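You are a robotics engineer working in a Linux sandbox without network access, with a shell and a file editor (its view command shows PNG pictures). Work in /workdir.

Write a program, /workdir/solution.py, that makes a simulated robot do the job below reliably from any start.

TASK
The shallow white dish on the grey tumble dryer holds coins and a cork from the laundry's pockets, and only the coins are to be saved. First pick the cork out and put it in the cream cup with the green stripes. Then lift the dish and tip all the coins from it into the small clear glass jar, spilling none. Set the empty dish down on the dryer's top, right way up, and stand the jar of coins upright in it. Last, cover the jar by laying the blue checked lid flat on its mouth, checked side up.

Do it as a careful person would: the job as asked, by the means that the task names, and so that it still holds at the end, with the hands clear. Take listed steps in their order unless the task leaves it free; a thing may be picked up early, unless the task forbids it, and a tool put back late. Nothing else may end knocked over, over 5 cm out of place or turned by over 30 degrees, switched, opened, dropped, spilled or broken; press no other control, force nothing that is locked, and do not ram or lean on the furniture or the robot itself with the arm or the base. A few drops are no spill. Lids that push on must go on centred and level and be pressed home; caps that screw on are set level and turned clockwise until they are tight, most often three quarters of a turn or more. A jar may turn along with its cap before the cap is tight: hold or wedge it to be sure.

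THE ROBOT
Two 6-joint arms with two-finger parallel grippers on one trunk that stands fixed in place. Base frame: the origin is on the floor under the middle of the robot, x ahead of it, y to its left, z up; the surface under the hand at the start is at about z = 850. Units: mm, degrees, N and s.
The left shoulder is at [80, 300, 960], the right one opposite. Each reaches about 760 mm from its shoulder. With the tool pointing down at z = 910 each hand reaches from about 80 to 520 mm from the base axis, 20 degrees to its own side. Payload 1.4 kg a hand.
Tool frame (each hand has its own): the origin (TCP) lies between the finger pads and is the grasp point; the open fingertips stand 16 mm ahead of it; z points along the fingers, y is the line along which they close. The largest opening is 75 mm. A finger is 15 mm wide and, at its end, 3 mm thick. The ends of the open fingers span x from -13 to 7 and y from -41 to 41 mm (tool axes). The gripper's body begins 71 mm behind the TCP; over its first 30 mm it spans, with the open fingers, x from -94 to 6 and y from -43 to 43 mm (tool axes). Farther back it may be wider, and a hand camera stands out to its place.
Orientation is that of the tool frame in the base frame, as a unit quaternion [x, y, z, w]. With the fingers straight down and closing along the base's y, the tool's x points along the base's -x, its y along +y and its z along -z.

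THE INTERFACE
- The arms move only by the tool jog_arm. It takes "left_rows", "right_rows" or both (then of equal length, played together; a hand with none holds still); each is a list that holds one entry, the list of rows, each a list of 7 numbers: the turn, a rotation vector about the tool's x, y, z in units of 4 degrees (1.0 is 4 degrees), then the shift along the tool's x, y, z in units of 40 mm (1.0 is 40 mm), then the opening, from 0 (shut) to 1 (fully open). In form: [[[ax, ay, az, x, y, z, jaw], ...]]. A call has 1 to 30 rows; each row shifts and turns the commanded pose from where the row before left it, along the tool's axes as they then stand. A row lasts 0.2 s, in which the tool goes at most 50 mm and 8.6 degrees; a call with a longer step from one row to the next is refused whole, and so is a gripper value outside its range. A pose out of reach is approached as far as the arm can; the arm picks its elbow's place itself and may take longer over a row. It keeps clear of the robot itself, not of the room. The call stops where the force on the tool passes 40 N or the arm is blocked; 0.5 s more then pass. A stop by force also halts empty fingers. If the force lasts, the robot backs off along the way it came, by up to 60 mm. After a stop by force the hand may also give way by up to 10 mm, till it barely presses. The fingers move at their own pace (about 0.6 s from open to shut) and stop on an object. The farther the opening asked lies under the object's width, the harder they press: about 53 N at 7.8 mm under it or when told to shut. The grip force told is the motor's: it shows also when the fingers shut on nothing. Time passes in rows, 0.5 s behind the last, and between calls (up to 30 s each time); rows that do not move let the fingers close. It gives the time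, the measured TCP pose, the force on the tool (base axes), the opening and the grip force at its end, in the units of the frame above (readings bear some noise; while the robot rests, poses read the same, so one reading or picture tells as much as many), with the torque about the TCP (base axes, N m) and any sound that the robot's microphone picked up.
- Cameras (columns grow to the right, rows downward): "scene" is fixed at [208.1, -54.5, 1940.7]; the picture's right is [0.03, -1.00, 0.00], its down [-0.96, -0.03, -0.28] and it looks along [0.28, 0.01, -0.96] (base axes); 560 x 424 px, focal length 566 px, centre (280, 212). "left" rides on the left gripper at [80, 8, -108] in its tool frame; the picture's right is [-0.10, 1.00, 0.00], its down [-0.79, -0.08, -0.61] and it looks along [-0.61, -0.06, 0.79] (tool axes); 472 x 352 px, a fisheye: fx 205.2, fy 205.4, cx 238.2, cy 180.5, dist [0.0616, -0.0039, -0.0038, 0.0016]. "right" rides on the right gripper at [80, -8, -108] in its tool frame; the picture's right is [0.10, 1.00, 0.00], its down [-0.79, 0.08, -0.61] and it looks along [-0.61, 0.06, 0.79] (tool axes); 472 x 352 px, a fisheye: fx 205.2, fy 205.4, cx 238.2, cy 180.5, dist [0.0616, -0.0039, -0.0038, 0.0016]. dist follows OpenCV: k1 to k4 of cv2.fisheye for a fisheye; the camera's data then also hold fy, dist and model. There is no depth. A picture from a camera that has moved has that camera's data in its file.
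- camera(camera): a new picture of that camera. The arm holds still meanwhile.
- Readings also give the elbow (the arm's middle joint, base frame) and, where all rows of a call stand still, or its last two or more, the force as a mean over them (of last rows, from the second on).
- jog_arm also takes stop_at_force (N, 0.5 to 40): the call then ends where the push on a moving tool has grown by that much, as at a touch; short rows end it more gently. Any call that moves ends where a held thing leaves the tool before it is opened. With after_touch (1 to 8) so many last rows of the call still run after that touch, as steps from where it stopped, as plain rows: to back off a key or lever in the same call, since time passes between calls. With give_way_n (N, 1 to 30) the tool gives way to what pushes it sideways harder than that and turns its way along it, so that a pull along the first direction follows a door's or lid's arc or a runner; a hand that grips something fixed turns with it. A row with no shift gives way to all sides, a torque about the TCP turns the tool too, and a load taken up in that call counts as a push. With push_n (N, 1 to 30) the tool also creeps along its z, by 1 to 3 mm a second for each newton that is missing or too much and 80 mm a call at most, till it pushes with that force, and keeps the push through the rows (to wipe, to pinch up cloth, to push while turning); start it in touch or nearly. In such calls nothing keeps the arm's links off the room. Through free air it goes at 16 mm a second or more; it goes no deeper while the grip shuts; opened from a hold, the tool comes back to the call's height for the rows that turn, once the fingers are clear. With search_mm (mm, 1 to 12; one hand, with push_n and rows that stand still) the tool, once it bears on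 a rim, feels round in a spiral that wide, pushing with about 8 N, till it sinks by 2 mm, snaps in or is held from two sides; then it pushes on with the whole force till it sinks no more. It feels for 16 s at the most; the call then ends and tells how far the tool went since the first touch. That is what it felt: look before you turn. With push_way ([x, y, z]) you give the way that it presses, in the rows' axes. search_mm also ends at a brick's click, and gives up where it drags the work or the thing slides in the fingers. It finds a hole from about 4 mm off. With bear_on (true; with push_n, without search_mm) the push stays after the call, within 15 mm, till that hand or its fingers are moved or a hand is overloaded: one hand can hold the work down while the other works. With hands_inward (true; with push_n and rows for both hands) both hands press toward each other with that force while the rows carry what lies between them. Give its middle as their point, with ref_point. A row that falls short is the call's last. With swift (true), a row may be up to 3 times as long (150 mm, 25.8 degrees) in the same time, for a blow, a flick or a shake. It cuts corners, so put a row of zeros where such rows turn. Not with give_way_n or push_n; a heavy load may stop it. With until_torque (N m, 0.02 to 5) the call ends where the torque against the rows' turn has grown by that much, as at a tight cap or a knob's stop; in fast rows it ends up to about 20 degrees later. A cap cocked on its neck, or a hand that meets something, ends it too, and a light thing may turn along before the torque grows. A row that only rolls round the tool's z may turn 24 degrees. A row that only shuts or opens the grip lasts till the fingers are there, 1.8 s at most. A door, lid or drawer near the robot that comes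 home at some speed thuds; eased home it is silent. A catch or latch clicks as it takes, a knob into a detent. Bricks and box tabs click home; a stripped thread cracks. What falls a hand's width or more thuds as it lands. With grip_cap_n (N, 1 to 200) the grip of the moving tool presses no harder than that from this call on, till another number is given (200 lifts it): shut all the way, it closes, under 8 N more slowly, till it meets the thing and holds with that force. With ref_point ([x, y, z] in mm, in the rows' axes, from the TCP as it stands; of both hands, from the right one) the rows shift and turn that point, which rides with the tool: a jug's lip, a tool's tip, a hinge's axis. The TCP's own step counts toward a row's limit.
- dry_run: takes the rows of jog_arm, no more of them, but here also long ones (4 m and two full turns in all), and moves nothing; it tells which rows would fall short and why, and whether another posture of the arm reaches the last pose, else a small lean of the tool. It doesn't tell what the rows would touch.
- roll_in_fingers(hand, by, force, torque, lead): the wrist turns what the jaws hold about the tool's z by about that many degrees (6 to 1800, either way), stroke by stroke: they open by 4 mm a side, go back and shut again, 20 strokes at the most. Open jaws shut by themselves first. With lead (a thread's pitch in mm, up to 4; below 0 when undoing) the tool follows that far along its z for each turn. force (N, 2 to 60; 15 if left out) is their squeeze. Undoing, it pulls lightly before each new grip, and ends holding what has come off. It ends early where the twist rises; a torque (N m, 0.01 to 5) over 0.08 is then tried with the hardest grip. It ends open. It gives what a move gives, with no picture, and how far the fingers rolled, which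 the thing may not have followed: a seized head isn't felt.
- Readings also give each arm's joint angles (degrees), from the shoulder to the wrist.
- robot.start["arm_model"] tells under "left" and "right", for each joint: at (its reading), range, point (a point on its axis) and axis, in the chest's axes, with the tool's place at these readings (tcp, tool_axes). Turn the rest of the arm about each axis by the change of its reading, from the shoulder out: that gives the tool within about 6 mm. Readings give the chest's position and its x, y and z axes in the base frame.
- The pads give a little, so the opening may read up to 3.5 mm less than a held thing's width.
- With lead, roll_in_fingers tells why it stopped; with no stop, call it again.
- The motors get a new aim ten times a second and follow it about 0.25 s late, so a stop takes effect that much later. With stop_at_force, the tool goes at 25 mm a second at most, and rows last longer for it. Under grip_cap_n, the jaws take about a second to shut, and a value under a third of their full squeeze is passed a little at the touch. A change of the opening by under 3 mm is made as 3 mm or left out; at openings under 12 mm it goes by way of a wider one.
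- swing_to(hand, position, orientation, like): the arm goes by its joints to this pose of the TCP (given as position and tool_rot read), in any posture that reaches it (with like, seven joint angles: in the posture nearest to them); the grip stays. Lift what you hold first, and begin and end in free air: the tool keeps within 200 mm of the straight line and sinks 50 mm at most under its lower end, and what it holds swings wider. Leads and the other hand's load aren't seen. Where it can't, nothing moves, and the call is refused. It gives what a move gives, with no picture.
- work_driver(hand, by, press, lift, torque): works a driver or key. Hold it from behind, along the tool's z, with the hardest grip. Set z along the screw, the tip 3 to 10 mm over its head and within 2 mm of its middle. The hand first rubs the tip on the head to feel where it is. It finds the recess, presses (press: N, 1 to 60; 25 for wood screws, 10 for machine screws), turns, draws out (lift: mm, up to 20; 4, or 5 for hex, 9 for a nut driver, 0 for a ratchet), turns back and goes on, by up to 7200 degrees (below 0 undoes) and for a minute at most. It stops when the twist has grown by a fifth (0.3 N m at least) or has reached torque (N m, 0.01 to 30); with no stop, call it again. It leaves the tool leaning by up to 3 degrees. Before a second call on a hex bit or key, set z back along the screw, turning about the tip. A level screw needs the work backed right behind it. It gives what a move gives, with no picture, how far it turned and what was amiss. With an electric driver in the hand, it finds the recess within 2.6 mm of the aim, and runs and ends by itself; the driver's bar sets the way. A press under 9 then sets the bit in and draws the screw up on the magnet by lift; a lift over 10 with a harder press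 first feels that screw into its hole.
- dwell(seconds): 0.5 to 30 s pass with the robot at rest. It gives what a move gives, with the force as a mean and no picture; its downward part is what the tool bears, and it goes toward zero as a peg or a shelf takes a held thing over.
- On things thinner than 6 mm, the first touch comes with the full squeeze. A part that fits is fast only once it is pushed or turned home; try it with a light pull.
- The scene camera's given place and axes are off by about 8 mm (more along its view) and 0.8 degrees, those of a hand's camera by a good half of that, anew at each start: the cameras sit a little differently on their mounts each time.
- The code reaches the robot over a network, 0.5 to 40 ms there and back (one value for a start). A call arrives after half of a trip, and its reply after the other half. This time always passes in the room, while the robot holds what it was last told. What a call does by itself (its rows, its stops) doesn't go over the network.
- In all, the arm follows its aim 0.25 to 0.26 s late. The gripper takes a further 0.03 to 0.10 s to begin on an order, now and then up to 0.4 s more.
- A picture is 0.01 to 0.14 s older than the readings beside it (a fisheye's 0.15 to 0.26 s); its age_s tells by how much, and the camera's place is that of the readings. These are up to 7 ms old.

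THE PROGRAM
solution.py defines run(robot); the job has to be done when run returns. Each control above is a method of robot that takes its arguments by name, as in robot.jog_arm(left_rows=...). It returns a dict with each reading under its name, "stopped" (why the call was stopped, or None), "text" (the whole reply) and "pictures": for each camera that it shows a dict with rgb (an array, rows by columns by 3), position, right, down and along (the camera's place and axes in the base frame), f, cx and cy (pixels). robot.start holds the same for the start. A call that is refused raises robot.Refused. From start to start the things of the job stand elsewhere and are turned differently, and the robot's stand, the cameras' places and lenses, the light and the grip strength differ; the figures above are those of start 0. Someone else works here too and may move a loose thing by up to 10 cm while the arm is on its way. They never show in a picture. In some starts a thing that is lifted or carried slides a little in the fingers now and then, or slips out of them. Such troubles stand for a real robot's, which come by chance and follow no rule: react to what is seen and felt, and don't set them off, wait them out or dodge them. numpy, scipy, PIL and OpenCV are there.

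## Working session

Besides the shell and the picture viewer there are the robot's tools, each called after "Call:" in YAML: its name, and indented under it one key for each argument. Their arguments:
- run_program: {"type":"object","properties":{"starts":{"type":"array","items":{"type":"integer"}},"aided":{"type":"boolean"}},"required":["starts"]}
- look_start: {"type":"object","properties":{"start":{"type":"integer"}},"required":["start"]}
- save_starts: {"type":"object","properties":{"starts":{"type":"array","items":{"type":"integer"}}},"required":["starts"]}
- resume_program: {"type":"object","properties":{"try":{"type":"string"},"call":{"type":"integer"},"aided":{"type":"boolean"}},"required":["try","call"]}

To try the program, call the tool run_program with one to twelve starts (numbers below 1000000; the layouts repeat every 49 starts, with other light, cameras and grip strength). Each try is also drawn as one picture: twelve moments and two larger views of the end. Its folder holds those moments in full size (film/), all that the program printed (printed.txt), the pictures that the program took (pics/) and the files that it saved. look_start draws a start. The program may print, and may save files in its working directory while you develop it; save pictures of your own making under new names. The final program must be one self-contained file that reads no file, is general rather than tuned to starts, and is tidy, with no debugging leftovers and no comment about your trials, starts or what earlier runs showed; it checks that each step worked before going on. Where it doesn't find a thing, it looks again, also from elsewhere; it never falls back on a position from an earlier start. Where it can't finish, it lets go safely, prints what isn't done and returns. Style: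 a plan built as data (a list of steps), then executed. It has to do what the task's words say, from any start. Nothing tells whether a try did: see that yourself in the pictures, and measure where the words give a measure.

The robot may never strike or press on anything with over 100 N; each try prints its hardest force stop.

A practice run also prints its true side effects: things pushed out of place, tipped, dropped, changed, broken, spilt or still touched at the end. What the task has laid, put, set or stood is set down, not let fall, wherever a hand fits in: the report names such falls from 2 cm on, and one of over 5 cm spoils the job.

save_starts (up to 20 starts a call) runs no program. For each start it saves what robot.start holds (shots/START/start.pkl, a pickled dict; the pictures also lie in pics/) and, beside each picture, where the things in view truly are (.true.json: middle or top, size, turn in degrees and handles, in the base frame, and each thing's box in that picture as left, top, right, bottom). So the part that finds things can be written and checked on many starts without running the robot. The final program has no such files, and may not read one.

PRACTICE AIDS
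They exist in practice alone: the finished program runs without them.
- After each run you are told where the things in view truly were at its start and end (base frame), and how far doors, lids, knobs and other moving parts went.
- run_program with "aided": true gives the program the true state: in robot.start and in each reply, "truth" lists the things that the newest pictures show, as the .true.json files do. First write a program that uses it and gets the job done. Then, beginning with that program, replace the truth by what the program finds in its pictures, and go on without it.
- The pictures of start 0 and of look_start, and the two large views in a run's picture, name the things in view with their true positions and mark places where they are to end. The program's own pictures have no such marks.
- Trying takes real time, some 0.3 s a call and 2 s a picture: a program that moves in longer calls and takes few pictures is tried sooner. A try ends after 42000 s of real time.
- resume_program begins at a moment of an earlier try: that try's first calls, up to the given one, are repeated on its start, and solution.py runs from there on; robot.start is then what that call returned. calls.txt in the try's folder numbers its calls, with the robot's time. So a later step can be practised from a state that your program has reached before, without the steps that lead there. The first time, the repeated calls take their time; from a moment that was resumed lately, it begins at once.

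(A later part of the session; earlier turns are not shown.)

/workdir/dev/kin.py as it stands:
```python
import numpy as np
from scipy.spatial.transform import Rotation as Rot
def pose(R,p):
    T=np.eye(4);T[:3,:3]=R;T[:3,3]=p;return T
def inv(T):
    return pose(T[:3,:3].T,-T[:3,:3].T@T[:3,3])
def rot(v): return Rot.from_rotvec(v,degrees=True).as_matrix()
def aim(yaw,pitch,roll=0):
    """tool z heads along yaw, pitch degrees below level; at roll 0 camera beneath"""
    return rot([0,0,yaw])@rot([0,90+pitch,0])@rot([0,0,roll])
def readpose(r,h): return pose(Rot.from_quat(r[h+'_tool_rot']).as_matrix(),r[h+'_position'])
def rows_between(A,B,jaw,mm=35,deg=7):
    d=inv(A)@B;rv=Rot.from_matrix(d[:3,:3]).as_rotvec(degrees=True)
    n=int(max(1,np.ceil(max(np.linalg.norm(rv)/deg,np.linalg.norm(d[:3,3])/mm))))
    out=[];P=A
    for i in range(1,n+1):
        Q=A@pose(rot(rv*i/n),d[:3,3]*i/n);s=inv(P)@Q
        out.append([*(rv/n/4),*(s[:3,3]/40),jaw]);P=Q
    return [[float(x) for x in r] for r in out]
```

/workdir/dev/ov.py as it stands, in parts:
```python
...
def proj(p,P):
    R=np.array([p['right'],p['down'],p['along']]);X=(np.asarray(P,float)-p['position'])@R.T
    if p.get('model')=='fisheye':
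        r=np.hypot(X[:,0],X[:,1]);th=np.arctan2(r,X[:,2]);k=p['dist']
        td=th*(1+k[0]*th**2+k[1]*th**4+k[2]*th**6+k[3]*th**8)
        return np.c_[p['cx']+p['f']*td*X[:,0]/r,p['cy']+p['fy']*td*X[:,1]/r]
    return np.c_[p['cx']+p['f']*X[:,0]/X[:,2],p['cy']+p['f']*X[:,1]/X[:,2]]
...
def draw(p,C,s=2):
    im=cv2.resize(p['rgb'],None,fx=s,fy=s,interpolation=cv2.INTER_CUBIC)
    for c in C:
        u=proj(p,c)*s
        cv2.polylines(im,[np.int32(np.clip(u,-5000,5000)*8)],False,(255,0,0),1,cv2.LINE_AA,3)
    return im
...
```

View /tmp/m.png

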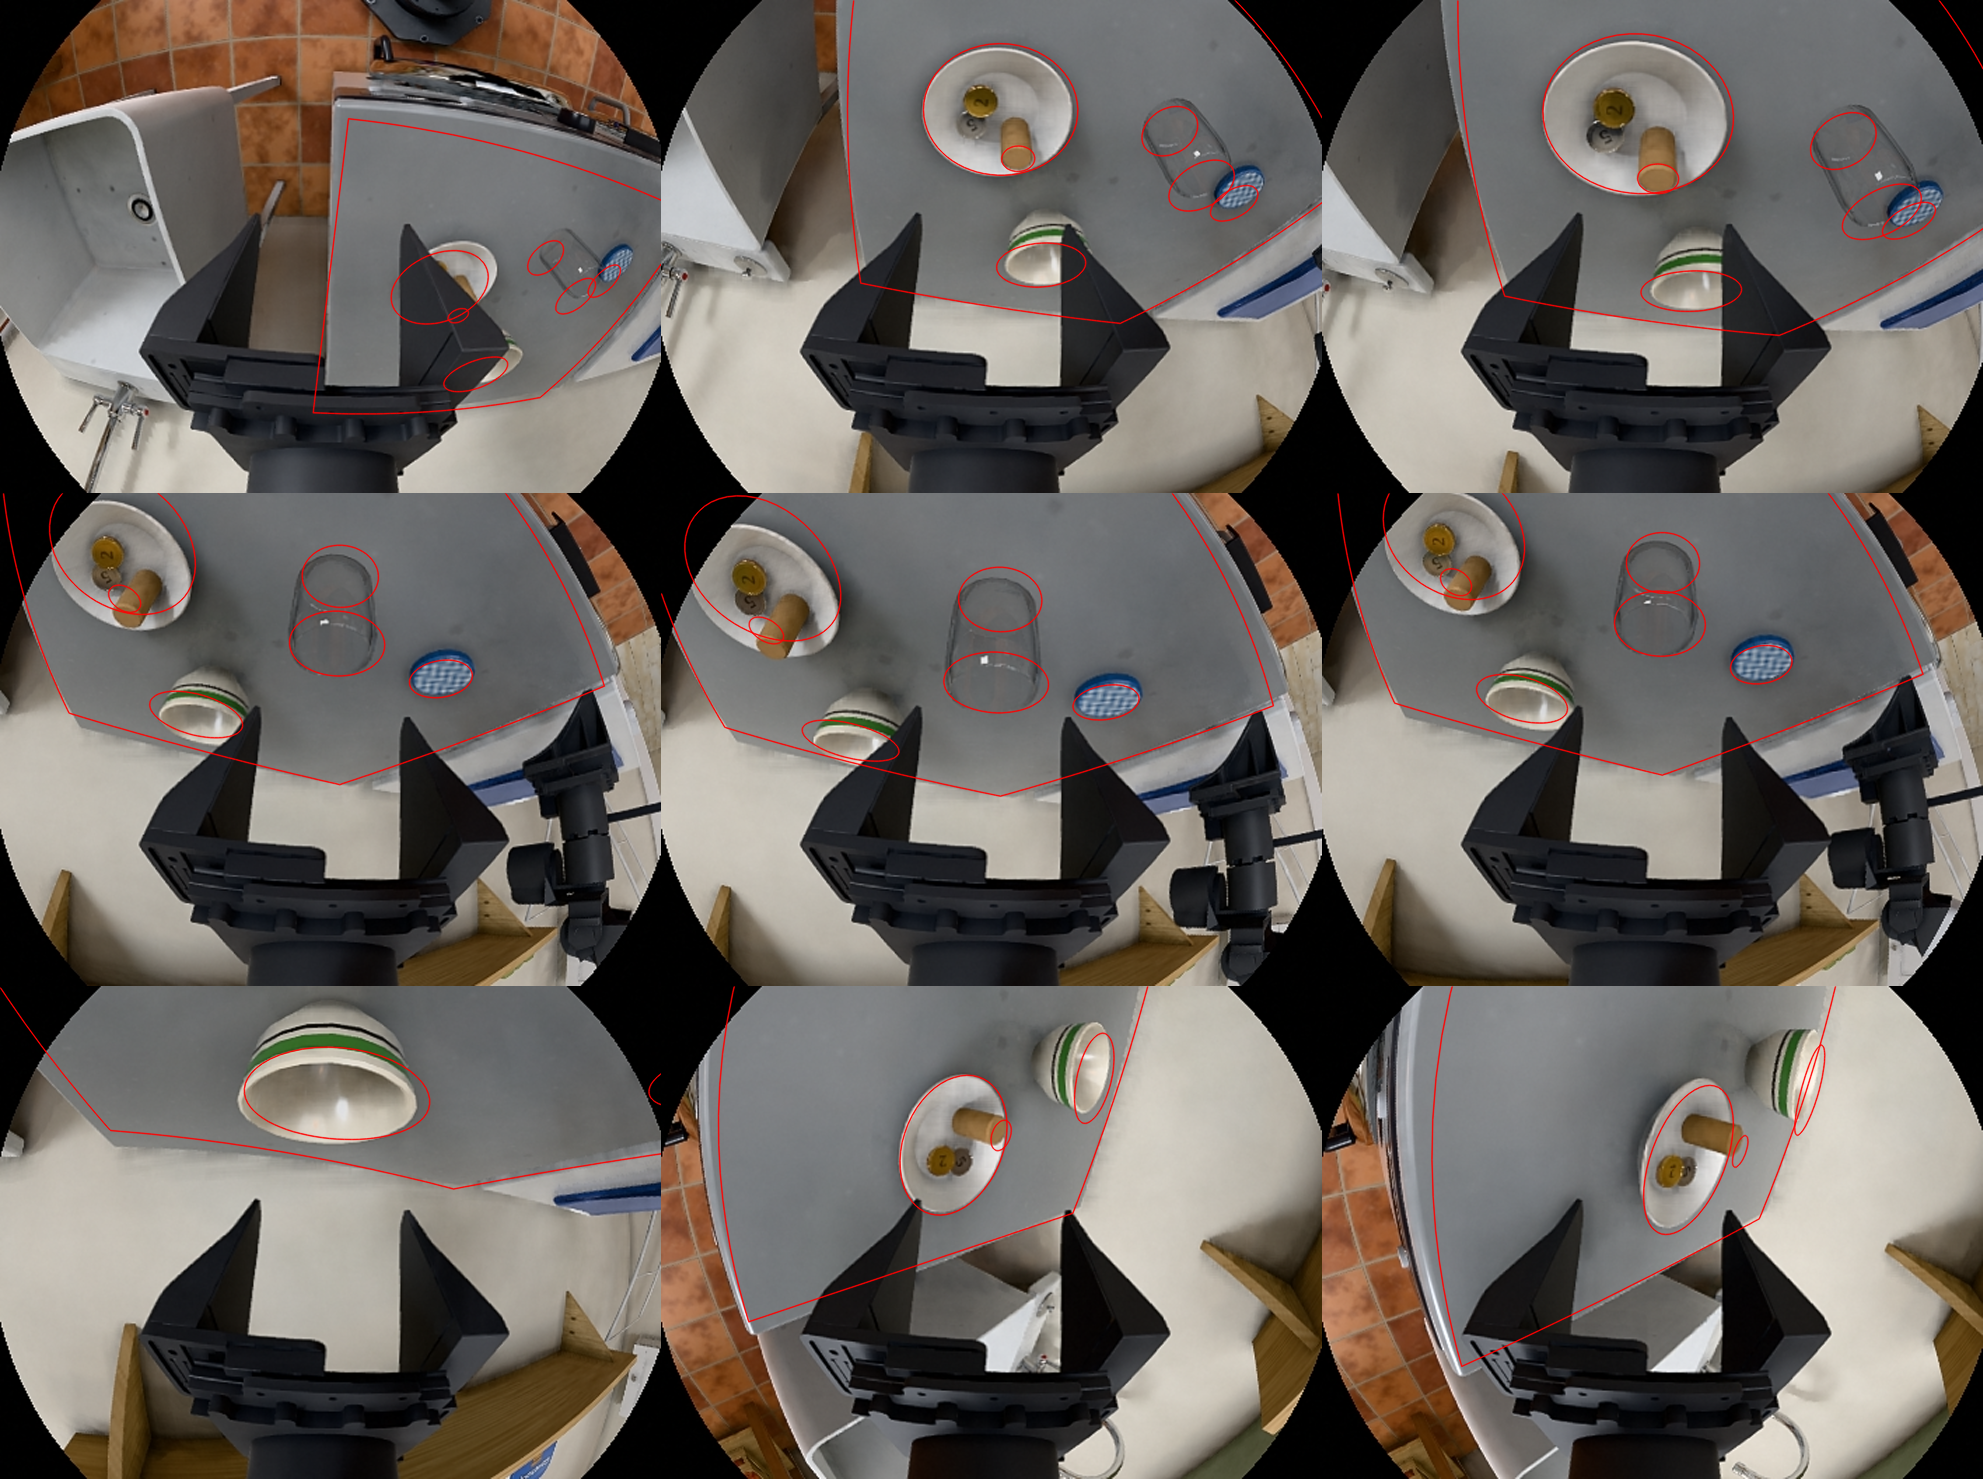

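```bash
cd /workdir; cat dev/kin.py > solution.py; cat >> solution.py <<'E'
import pickle,time,os
def run(robot):
    log=[];r=robot.start;log.append(r)
    C={h:readpose(r,h) for h in('left','right')};J={'left':1.,'right':1.}
    def go(h,T,jaw=None,**k):
        if jaw is not None:J[h]=jaw
        rows=rows_between(C[h],T,J[h],**k);C[h]=T
        if jaw is not None: rows+=[[0,0,0,0,0,0,jaw]]*4
        r=robot.jog_arm(**{h+'_rows':[rows]});log.append(r);return r
    def err(r,h,T):
        M=readpose(r,h);return np.round(M[:3,3]-T[:3,3],1),np.round(Rot.from_matrix(M[:3,:3]@T[:3,:3].T).as_rotvec(degrees=True),1)
    def pic(*cs):
        time.sleep(0.3)
        for c in cs: log.append(robot.camera(camera=c))
    def settle(h,T):
        r=go(h,T);s=''
        for i in range(5):
            e,a=err(r,h,T);s+=f' {e}'
            r=go(h,pose(rot(-a*.7)@C[h][:3,:3],C[h][:3,3]-.7*e))
        print(s,err(r,h,T))
    go('left',pose(aim(0,90),[430,200,950]))
    for j in (1.,.75,.5,.25,0.): go('left',C['left'],j);pic('left')
    go('left',pose(aim(-20,55),[502,118,950]),1.)
    settle('left',pose(aim(-20,55),[502,118,915]));pic('left')
    settle('left',pose(aim(-20,55),[502,118,885]));pic('left')
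    go('left',pose(aim(-20,55),[502,118,990]))
    settle('left',pose(aim(-38,45),[470,-19,965]));pic('left')
    go('left',pose(aim(-38,45),[425,16,965]))
    settle('left',pose(aim(-38,45),[425,16,915]));pic('left')
    settle('left',pose(aim(-38,45),[425,16,885]));pic('left')
    go('left',pose(aim(-38,45),[425,16,985]))
    go('left',pose(aim(0,70),[400,300,1000]))
    go('right',pose(aim(0,90),[397,-300,980]))
    go('right',pose(aim(35,90),[410,-100,990]))
    for j in (1.,.75,.5,.25,0.): go('right',C['right'],j);pic('right')
    go('right',pose(aim(10,45),[435,-200,990]),1.)
    settle('right',pose(aim(10,42),[435,-200,880]));pic('right')
    go('right',pose(aim(10,45),[435,-200,990]))
    go('right',pose(aim(20,0),[620,-100,1300]));pic('scene')
    go('right',pose(aim(20,0,90),[620,-60,1330]));pic('scene')
    go('right',pose(aim(20,0),[620,-100,1300]),0.);pic('scene')
    go('right',pose(aim(35,0),[620,40,1030]),1.)
    go('left',pose(aim(-45,45),[470,120,1100]));pic('left')
    go('right',pose(aim(35,0,90),[600,60,1060]),1.);pic('left')
    go('right',C['right'],0.);pic('left')
    pickle.dump(log,open('log.pkl','wb'))
E
```

```text
(no output)
```

Call:
run_program:
  starts: [4]
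  aided: true

```text
start 4: the program ran to its end; ended at 90 s after 85 calls; force stops 0; side effects: none; picture: runs/004_start4/film.png
truly, at the start (base frame, mm): cork middle [529.0, -152.0, 878.0], turned -90.0 degrees; rinsed cider cup middle [655.0, -72.0, 879.0], turned 17.0 degrees; trinket dish middle [517.0, -170.0, 862.0], turned -90.0 degrees; yoghurt jar middle [478.0, -25.0, 884.0], turned 180.0 degrees; coin middle [511.0, -184.0, 863.0], turned -170.0 degrees; coin middle [533.0, -186.0, 861.0], turned -51.0 degrees; tumble dryer top top [635.0, 0.0, 850.0], turned -90.0 degrees; spare jam lid middle [502.0, 118.0, 855.0], turned 35.0 degrees; tumble dryer start button middle [344.0, -255.0, 760.0], slid to -0.0 (shut 0.0, open 2.0); washing machine start button middle [354.0, 395.0, 760.0], slid to -0.0 (shut 0.0, open 2.0); tumble dryer water tank middle [418.0, 188.0, 768.0], slid to 0.0 (shut 0.0, open 200.0); tumble dryer power button middle [344.0, -150.0, 760.0], slid to -0.0 (shut 0.0, open 2.0); washing machine power button middle [354.0, 500.0, 760.0], slid to -0.0 (shut 0.0, open 2.0); tumble dryer program dial middle [336.0, 5.0, 776.0], turned to 0.0 degrees (shut 0.0, open 315.0); washing machine program dial middle [346.0, 655.0, 776.0], turned to 0.0 degrees (shut 0.0, open 315.0); guest towel middle [620.0, 650.0, 861.0], its own corners [[404.0, 776.0, 853.0], [405.0, 768.0, 859.0], [402.0, 763.0, 864.0], [420.0, 770.0, 870.0]], 26% lying open
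truly, at the end (base frame, mm): cork middle [529.0, -152.0, 878.0], turned -90.0 degrees; rinsed cider cup middle [655.0, -72.0, 879.0], turned 17.0 degrees; trinket dish middle [517.0, -170.0, 862.0], turned -90.0 degrees; yoghurt jar middle [478.0, -25.0, 884.0], turned 180.0 degrees; coin middle [511.0, -184.0, 863.0], turned -170.0 degrees; coin middle [533.0, -186.0, 861.0], turned -51.0 degrees; tumble dryer top top [635.0, 0.0, 850.0], turned -90.0 degrees; spare jam lid middle [502.0, 118.0, 855.0], turned 35.0 degrees; tumble dryer water tank middle [418.0, 188.0, 768.0], slid to 0.0 (shut 0.0, open 200.0); tumble dryer program dial middle [336.0, 5.0, 776.0], turned to 0.0 degrees (shut 0.0, open 315.0); stain powder tub middle [830.0, 100.0, 1388.0], turned -90.0 degrees; soap flake tin middle [800.0, 270.0, 1370.0], turned -90.0 degrees
truly, parts that move: tumble dryer start button slides from 0 (shut) to 2 (open) mm: -0 at the start, -0 to -0 on the way, -0 at the end; washing machine start button slides from 0 (shut) to 2 (open) mm: -0 at the start, -0 to -0 on the way, -0 at the end; tumble dryer water tank slides from 0 (shut) to 200 (open) mm: 0 at the start, 0 to 0 on the way, 0 at the end; tumble dryer power button slides from 0 (shut) to 2 (open) mm: -0 at the start, -0 to -0 on the way, -0 at the end; washing machine power button slides from 0 (shut) to 2 (open) mm: -0 at the start, -0 to -0 on the way, -0 at the end; tumble dryer program dial turns from 0 (shut) to 315 (open) degrees: 0 at the start, 0 to 0 on the way, 0 at the end; washing machine program dial turns from 0 (shut) to 315 (open) degrees: 0 at the start, 0 to 0 on the way, 0 at the end; tumble dryer door turns from 0 (shut) to 130 (open) degrees: 0 at the start, 0 to 0 on the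 way, 0 at the end
 [ 2.3 -0.4  6.5] [-0.6  0.7  0.9] [-0.6  0.3  0.7] [-1.5  0.2 -2.7] [-1.4  0.1 -2.5] (array([ 0.5, -0.2, -1.6]), array([0.1, 0. , 0.1]))
 [ 1.3 -0.6  7.8] [1.2 0.2 2. ] [-1.1  0.8 -1.9] [-1.3  0.3 -1.9] [-1.3  0.1 -1.8] (array([-1. ,  0.3, -1. ]), array([ 0.,  0., -0.]))
 [1.1 1.8 6.1] [0.3 0.6 0.5] [0.2 0.6 0.5] [-0.8 -1.   0.6] [-0.5 -0.6  0.5] (array([-0.9, -0.7, -0.8]), array([ 0.1,  0. , -0.1]))
 [1.  0.  6.4] [ 0.5 -0.1  1.9] [-0.8  0.5 -1.7] [-0.5 -0.8 -0.9] [ 0.2 -0.3 -0.8] (array([ 0.5,  0. , -0.8]), array([-0.1,  0.1, -0.1]))
 [ 0.9 -2.3  5.7] [ 0.1 -0.7  1. ] [ 0.1 -0.7  1. ] [ 0.2 -0.2  0.8] [-0.9  0.4 -1.6] (array([-1.2,  0.7, -1.7]), array([ 0.3,  0.4, -0.1]))
 [-18.1 -53.1   0. ] [ -3.9 -24.3  -4.9] [ 2.2 -6.6  0.7] [ 1.8 -2.5  0. ] [ 0.5  0.4 -0.2] (array([ 0.2,  0.8, -0.4]), array([-0.1,  0.1,  0.3]))
```

```bash
cd /workdir; cat > /tmp/a.py <<'E'
import sys;sys.path.insert(0,'dev')
from ov import *
from kin import *
L=pickle.load(open('runs/004_start4/log.pkl','rb'))
T=L[0]['truth']
P=[];last=None
for i,r in enumerate(L):
    if 'time_s' in r:
        last=r
        ex=[l for l in r['text'].split('\n') if not l.startswith(('left','right','chest','time'))]
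        if ex or r['stopped']: print(i,r['stopped'],ex,r['right_joint angles'])
        if 64<=i<=72: print(i,r['right_position'],r['right_joint angles'])
    else:
        for c,p in r['pictures'].items(): P.append((i,c,p,last))
print([(i,c) for i,c,_,_ in P])
def grid(Tt,plane):
    C=[]
    for a in range(-100,101,20):
        c=np.linspace([a,0,-160],[a,0,20],20)
        C.append(c)
    for z in range(-160,21,20): C.append(np.linspace([-100,0,z],[100,0,z],20))
    if plane=='y':C=[c[:,[1,0,2]] for c in C]
    return [c@Tt[:3,:3].T+Tt[:3,3] for c in C]
ims=[]
for (i,c,p,r),pl in zip(P[-6:],'yxyxyy'):
    p['rgb']=np.uint8(255*(p['rgb']/255)**.55)
    Tt=readpose(r,'right');s=2.5 if c=='scene' else 2
    im=draw(p,grid(Tt,pl),s)//3+draw(p,[],s)//3*2
    u=proj(p,[Tt[:3,3]+Tt[:3,:3]@[-10,0,-70]])[0]*s
    ims.append(cv2.getRectSubPix(im,(660,660),tuple(u)))
cv2.imwrite('/tmp/m.png',np.vstack([np.hstack(ims[i:i+3]) for i in (0,3)])[...,::-1])
ims=[cv2.resize(P[k][2]['rgb'][10:230,130:350],None,fx=3,fy=3,interpolation=cv2.INTER_CUBIC) for k in (5,6,7,8,9,15)]
cv2.imwrite('/tmp/m2.png',np.vstack([np.hstack(ims[i:i+3]) for i in (0,3)])[...,::-1])
E
python3 /tmp/a.py
```

```text
64 [415.5, -253.9, 985.9] [9.2, -10.6, 0.0, 121.5, 24.7, 95.5, 5.9]
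65 [416.9, -253.1, 880.0] [9.6, -2.6, 0.0, 143.2, -8.8, 96.2, 6.1]
66 [431.1, -224.3, 875.1] [13.2, 2.6, 0.0, 139.0, -9.2, 94.8, 4.2]
67 [437.2, -206.6, 880.7] [15.5, 3.5, 0.0, 136.7, -8.2, 94.8, 4.2]
68 [436.8, -202.5, 880.0] [15.9, 3.9, 0.0, 136.4, -8.1, 94.4, 4.1]
69 [435.5, -199.6, 879.8] [16.4, 3.8, 0.0, 136.4, -8.0, 94.5, 4.2]
70 [435.2, -199.2, 879.6] [16.6, 3.8, 0.0, 136.4, -7.9, 94.7, 4.2]
72 [412.7, -257.7, 979.9] [8.7, -10.9, 0.0, 123.0, 23.8, 95.3, 5.5]
[(3, 'left'), (5, 'left'), (7, 'left'), (9, 'left'), (11, 'left'), (19, 'left'), (26, 'left'), (34, 'left'), (42, 'left'), (49, 'left'), (55, 'right'), (57, 'right'), (59, 'right'), (61, 'right'), (63, 'right'), (71, 'right'), (74, 'scene'), (76, 'scene'), (78, 'scene'), (81, 'left'), (83, 'left'), (85, 'left')]
```

View /tmp/m.png

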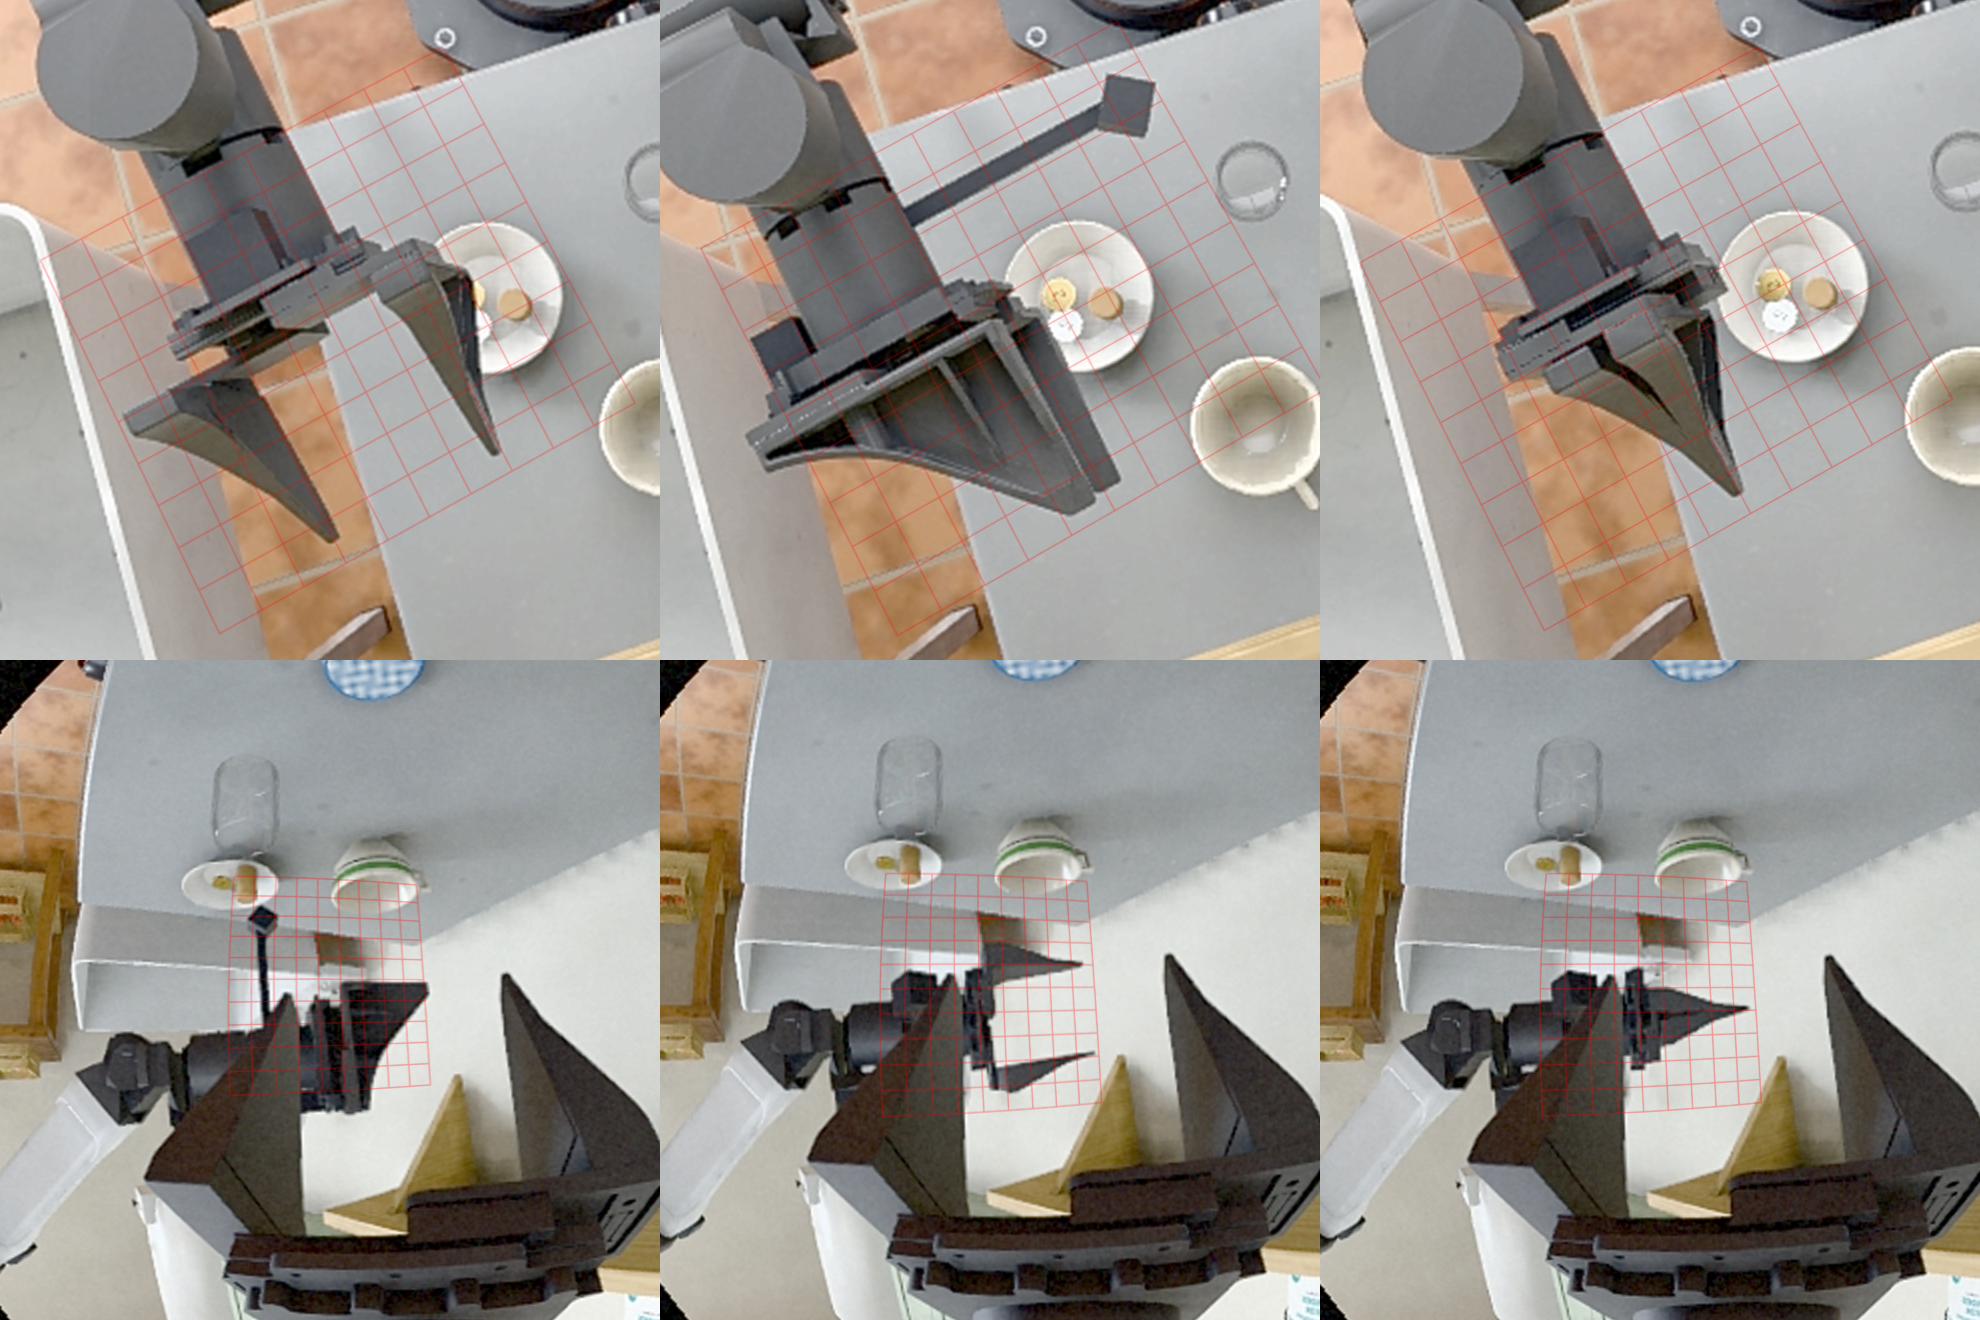

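View /tmp/m2.png

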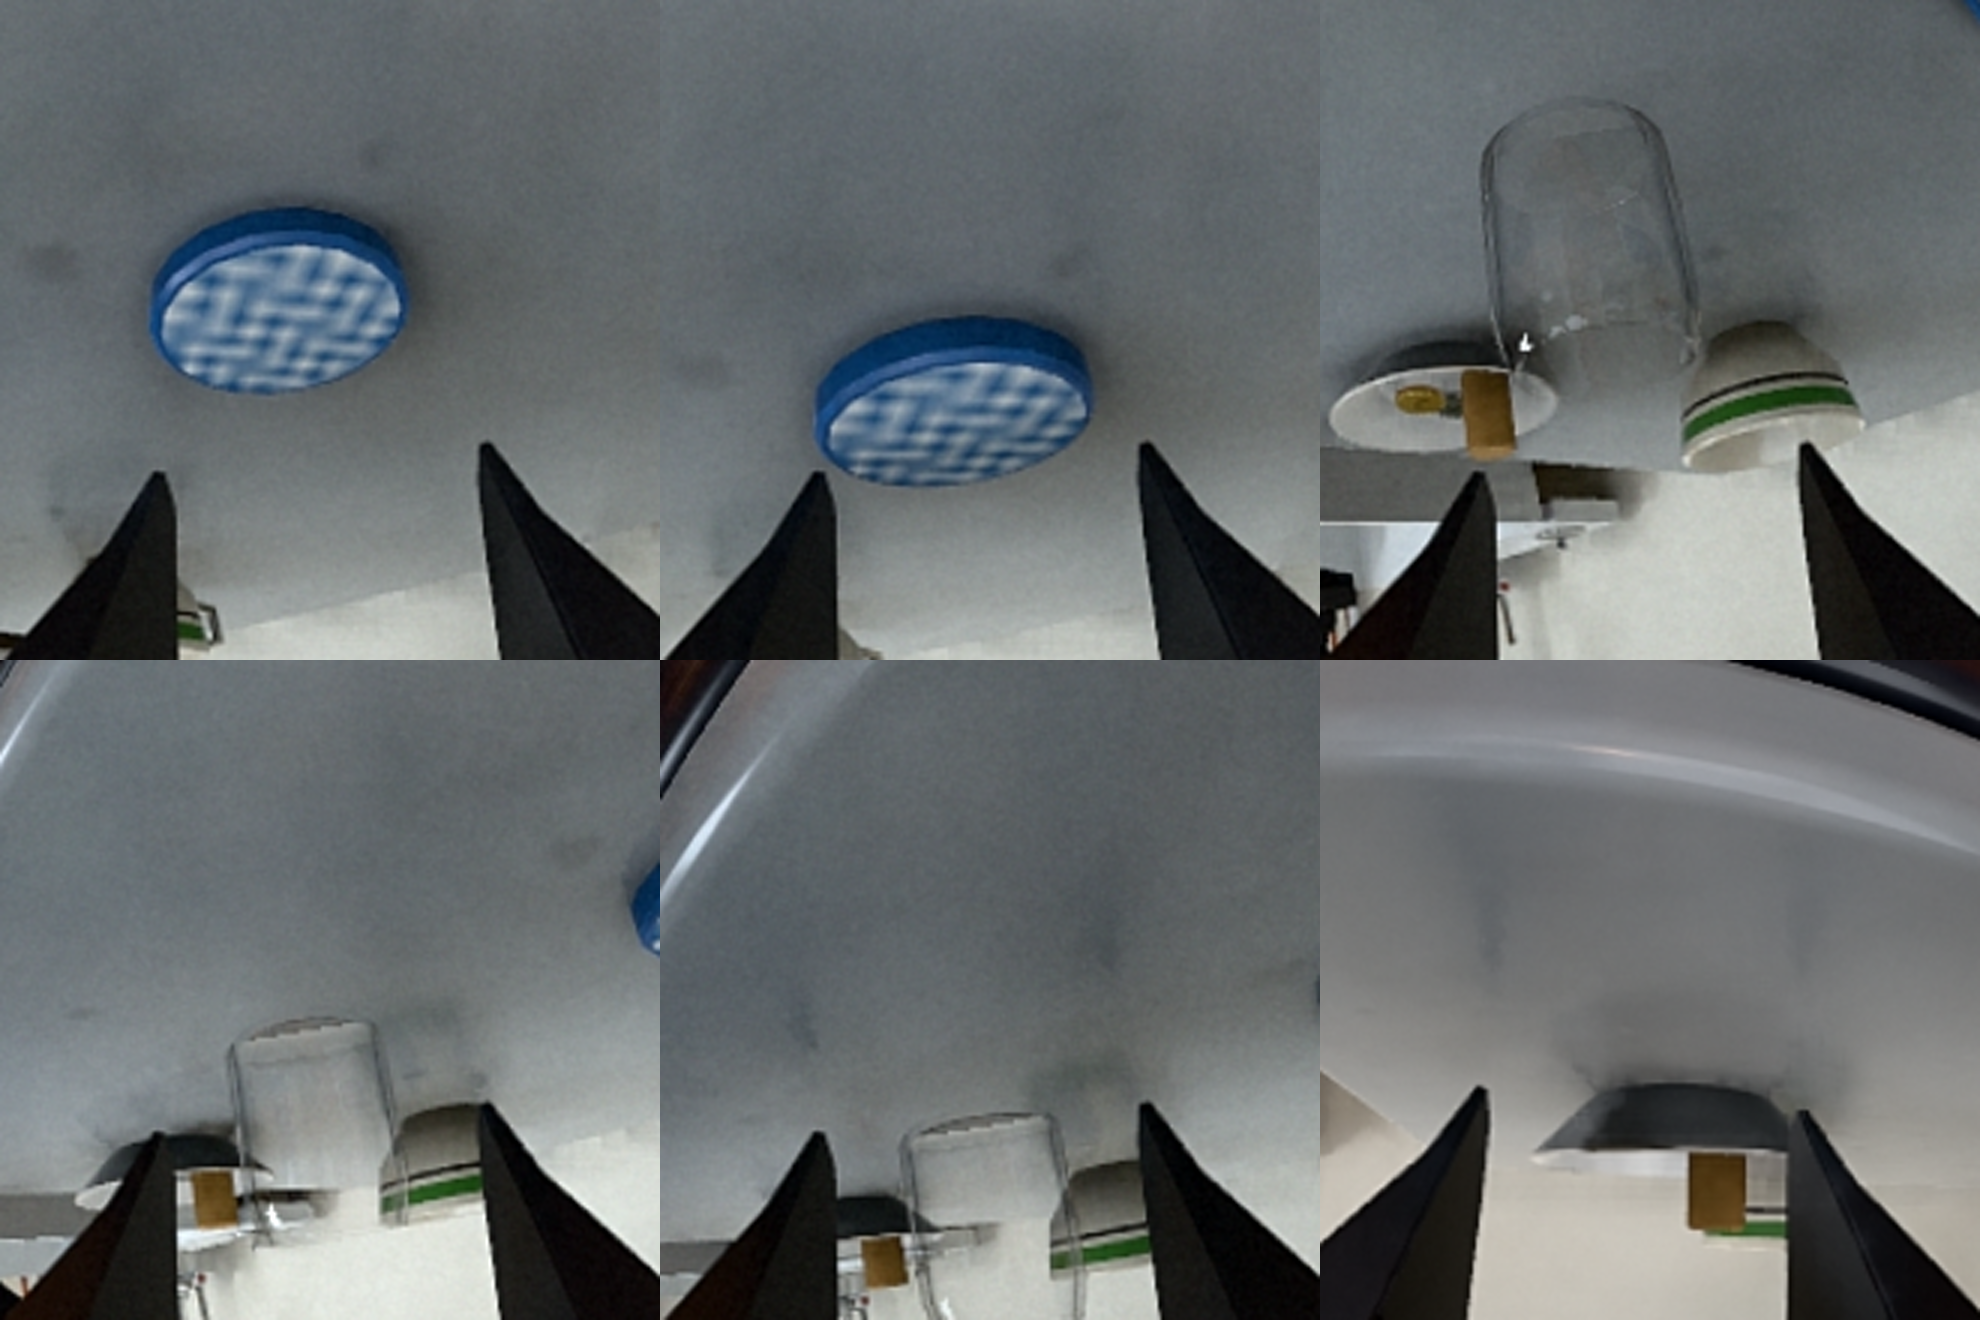

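```bash
cd /workdir; cat > /tmp/a.py <<'E'
import sys;sys.path.insert(0,'dev')
from ov import *
from kin import *
L=pickle.load(open('runs/004_start4/log.pkl','rb'))
for i in (52,53,54,56,58,60,62,73,75): r=L[i];print(i,r['time_s'],r['right_position'],r['right_joint angles'],r['right_grip_width'],r['right_grip_force'],[k for k in r if k not in L[0]])
print(L[53]['text'][-400:])
ims=[]
for ks,c in(((3,5,7,9,11),'left'),((55,57,59,61,63),'right')):
  for k in (ks[0],ks[2],ks[4]):
    p=L[k]['pictures'][c];Tt=readpose(L[k-1],c);w=L[k-1][c+'_grip_width']/2
    p['rgb']=np.uint8(255*(p['rgb']/255)**.6)
    C=[]
    for s in(-1,1):
        C+=[np.array([[7,s*w,-62],[7,s*w,16],[7,s*(w+3),16],[7,s*(w+28),-62]]),np.array([[7,s*w,16],[-6,s*w,16],[-55,s*w,-35]])]
    C=[x@Tt[:3,:3].T+Tt[:3,3] for x in C]
    ims.append(draw(p,C,2.2)[280:,160:860])
    Tc=pose(np.array([p['right'],p['down'],p['along']]).T,p['position'])
  print(np.round(inv(Tt)@Tc,4))
cv2.imwrite('/tmp/m.png',np.vstack([np.hstack(ims[i:i+3]) for i in (0,3)])[...,::-1])
for s in (0,1,2):
  d=pickle.load(open(f'shots/{s}/start.pkl','rb'))
  for h in ('left','right'):
    m=d['arm_model'][h];p=np.array(m['point']);R=np.array(m['tool_axes']).T
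    a=np.array(m['axis'])
    W=p[6]+a[6]*((p[5]-p[6])@a[6])
    print(s,h,d['chest position'],p[0],np.linalg.norm(p[3]-p[1]).round(1),np.linalg.norm(p[4]-p[3]).round(1),(R.T@(W-m['tcp'])).round(1),(R.T@(p[4]-W)).round(1),np.round(np.array(m['tcp'])+d['chest position']-d[h+'_position'],1))
E
python3 /tmp/a.py
```

```text
52 45.7 [395.3, -300.5, 974.8] [-0.2, 24.9, 0.0, 75.4, 80.5, 89.7, -0.2] 74.9 0.1 ["right joints allow a turn about the tool's z of"]
53 47.2 [403.9, -153.3, 989.6] [23.2, 34.2, 0.0, 57.6, 87.6, 89.7, -2.2] 74.9 0.1 ['right hand out of reach, approached as far as the arm can', "right joints allow a turn about the tool's z of"]
54 48.8 [404.0, -153.3, 989.6] [23.2, 34.2, 0.0, 57.6, 87.6, 89.7, -2.2] 74.9 0.1 ['left_mean force', 'right_mean force', "right joints allow a turn about the tool's z of"]
56 50.8 [404.1, -153.4, 989.6] [23.3, 34.2, 0.0, 57.6, 87.5, 89.9, -2.2] 56.0 0.0 ['left_mean force', 'right_mean force', "right joints allow a turn about the tool's z of"]
58 52.9 [405.3, -152.8, 988.3] [23.3, 34.9, 0.0, 57.0, 87.8, 89.8, -2.2] 38.1 0.1 ['left_mean force', 'right_mean force', "right joints allow a turn about the tool's z of"]
60 55.0 [405.5, -152.8, 988.2] [23.3, 34.9, 0.0, 57.0, 87.7, 89.8, -2.5] 18.9 0.0 ['left_mean force', 'right_mean force', "right joints allow a turn about the tool's z of"]
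62 57.0 [405.6, -152.9, 988.2] [23.3, 34.9, 0.0, 57.0, 87.7, 89.8, -2.5] 0.0 43.5 ['left_mean force', 'right_mean force', "right joints allow a turn about the tool's z of"]
73 70.0 [610.3, -191.7, 1299.1] [11.5, 18.6, 0.0, 54.0, 16.9, 91.3, 0.3] 74.9 0.1 ["right joints allow a turn about the tool's z of"]
75 73.5 [619.8, -150.8, 1326.4] [10.4, 21.2, 0.0, 54.3, 14.3, 89.5, 89.9] 74.9 0.0 ["right joints allow a turn about the tool's z of"]
angles: [23.2, 34.2, 0.0, 57.6, 87.6, 89.7, -2.2]
right_elbow: [215.0, -234.0, 1178.1]
right hand out of reach, approached as far as the arm can: row 5 (row 5: joint 4 at its end (1 is at the shoulder); short by 20.0 mm and 3.0 degrees)
right joints allow a turn about the tool's z of: [120.0, -120.0]
chest position: [0.0, -0.1, 959.8]
chest axes: [[1.0, 0.0, 0.0], [0.0, 1.0, 0.0], [0.0, 0.0, 1.0]]
[[-9.590000e-02 -7.860000e-01 -6.105000e-01  7.966590e+01]
 [ 9.954000e-01 -7.640000e-02 -5.790000e-02  8.462400e+00]
 [-1.100000e-03 -6.134000e-01  7.898000e-01 -1.089581e+02]
 [ 0.000000e+00  0.000000e+00  0.000000e+00  1.000000e+00]]
[[ 9.760000e-02 -7.856000e-01 -6.109000e-01  8.025500e+01]
 [ 9.953000e-01  7.810000e-02  5.850000e-02 -7.041000e+00]
 [ 1.800000e-03 -6.137000e-01  7.895000e-01 -1.078123e+02]
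 [ 0.000000e+00  0.000000e+00  0.000000e+00  1.000000e+00]]
0 left [-0.1, -0.0, 959.8] [ 60.  300.  -40.9] 264.0 252.2 [ -44.    -0.  -166.3] [  0.   -0.5 -74.1] [-0.2  0.  -0.3]
0 right [-0.1, -0.0, 959.8] [  60.  -300.   -40.9] 264.0 252.3 [ -44.    -0.  -166.3] [  0.   -0.4 -74. ] [ 0.   0.  -0.1]
1 left [0.0, 0.0, 959.8] [ 60.  300.  -40.9] 264.0 252.2 [ -44.1    0.  -166.3] [  0.1   0.3 -74.1] [ 0.   0.3 -0.2]
1 right [0.0, 0.0, 959.8] [  60.  -300.   -40.9] 264.0 252.2 [ -44.    -0.  -166.3] [ -0.    0.2 -74. ] [-0.1  0.1 -0.3]
2 left [0.0, -0.2, 960.0] [ 60.  300.  -40.9] 264.0 252.3 [ -44.    -0.  -166.3] [  0.    0.4 -73.9] [ 0.  -0.3  0.1]
2 right [0.0, -0.2, 960.0] [  60.  -300.   -40.9] 264.0 252.2 [ -44.    -0.  -166.3] [  0.1   0.5 -74. ] [-0.1 -0.4  0. ]
```

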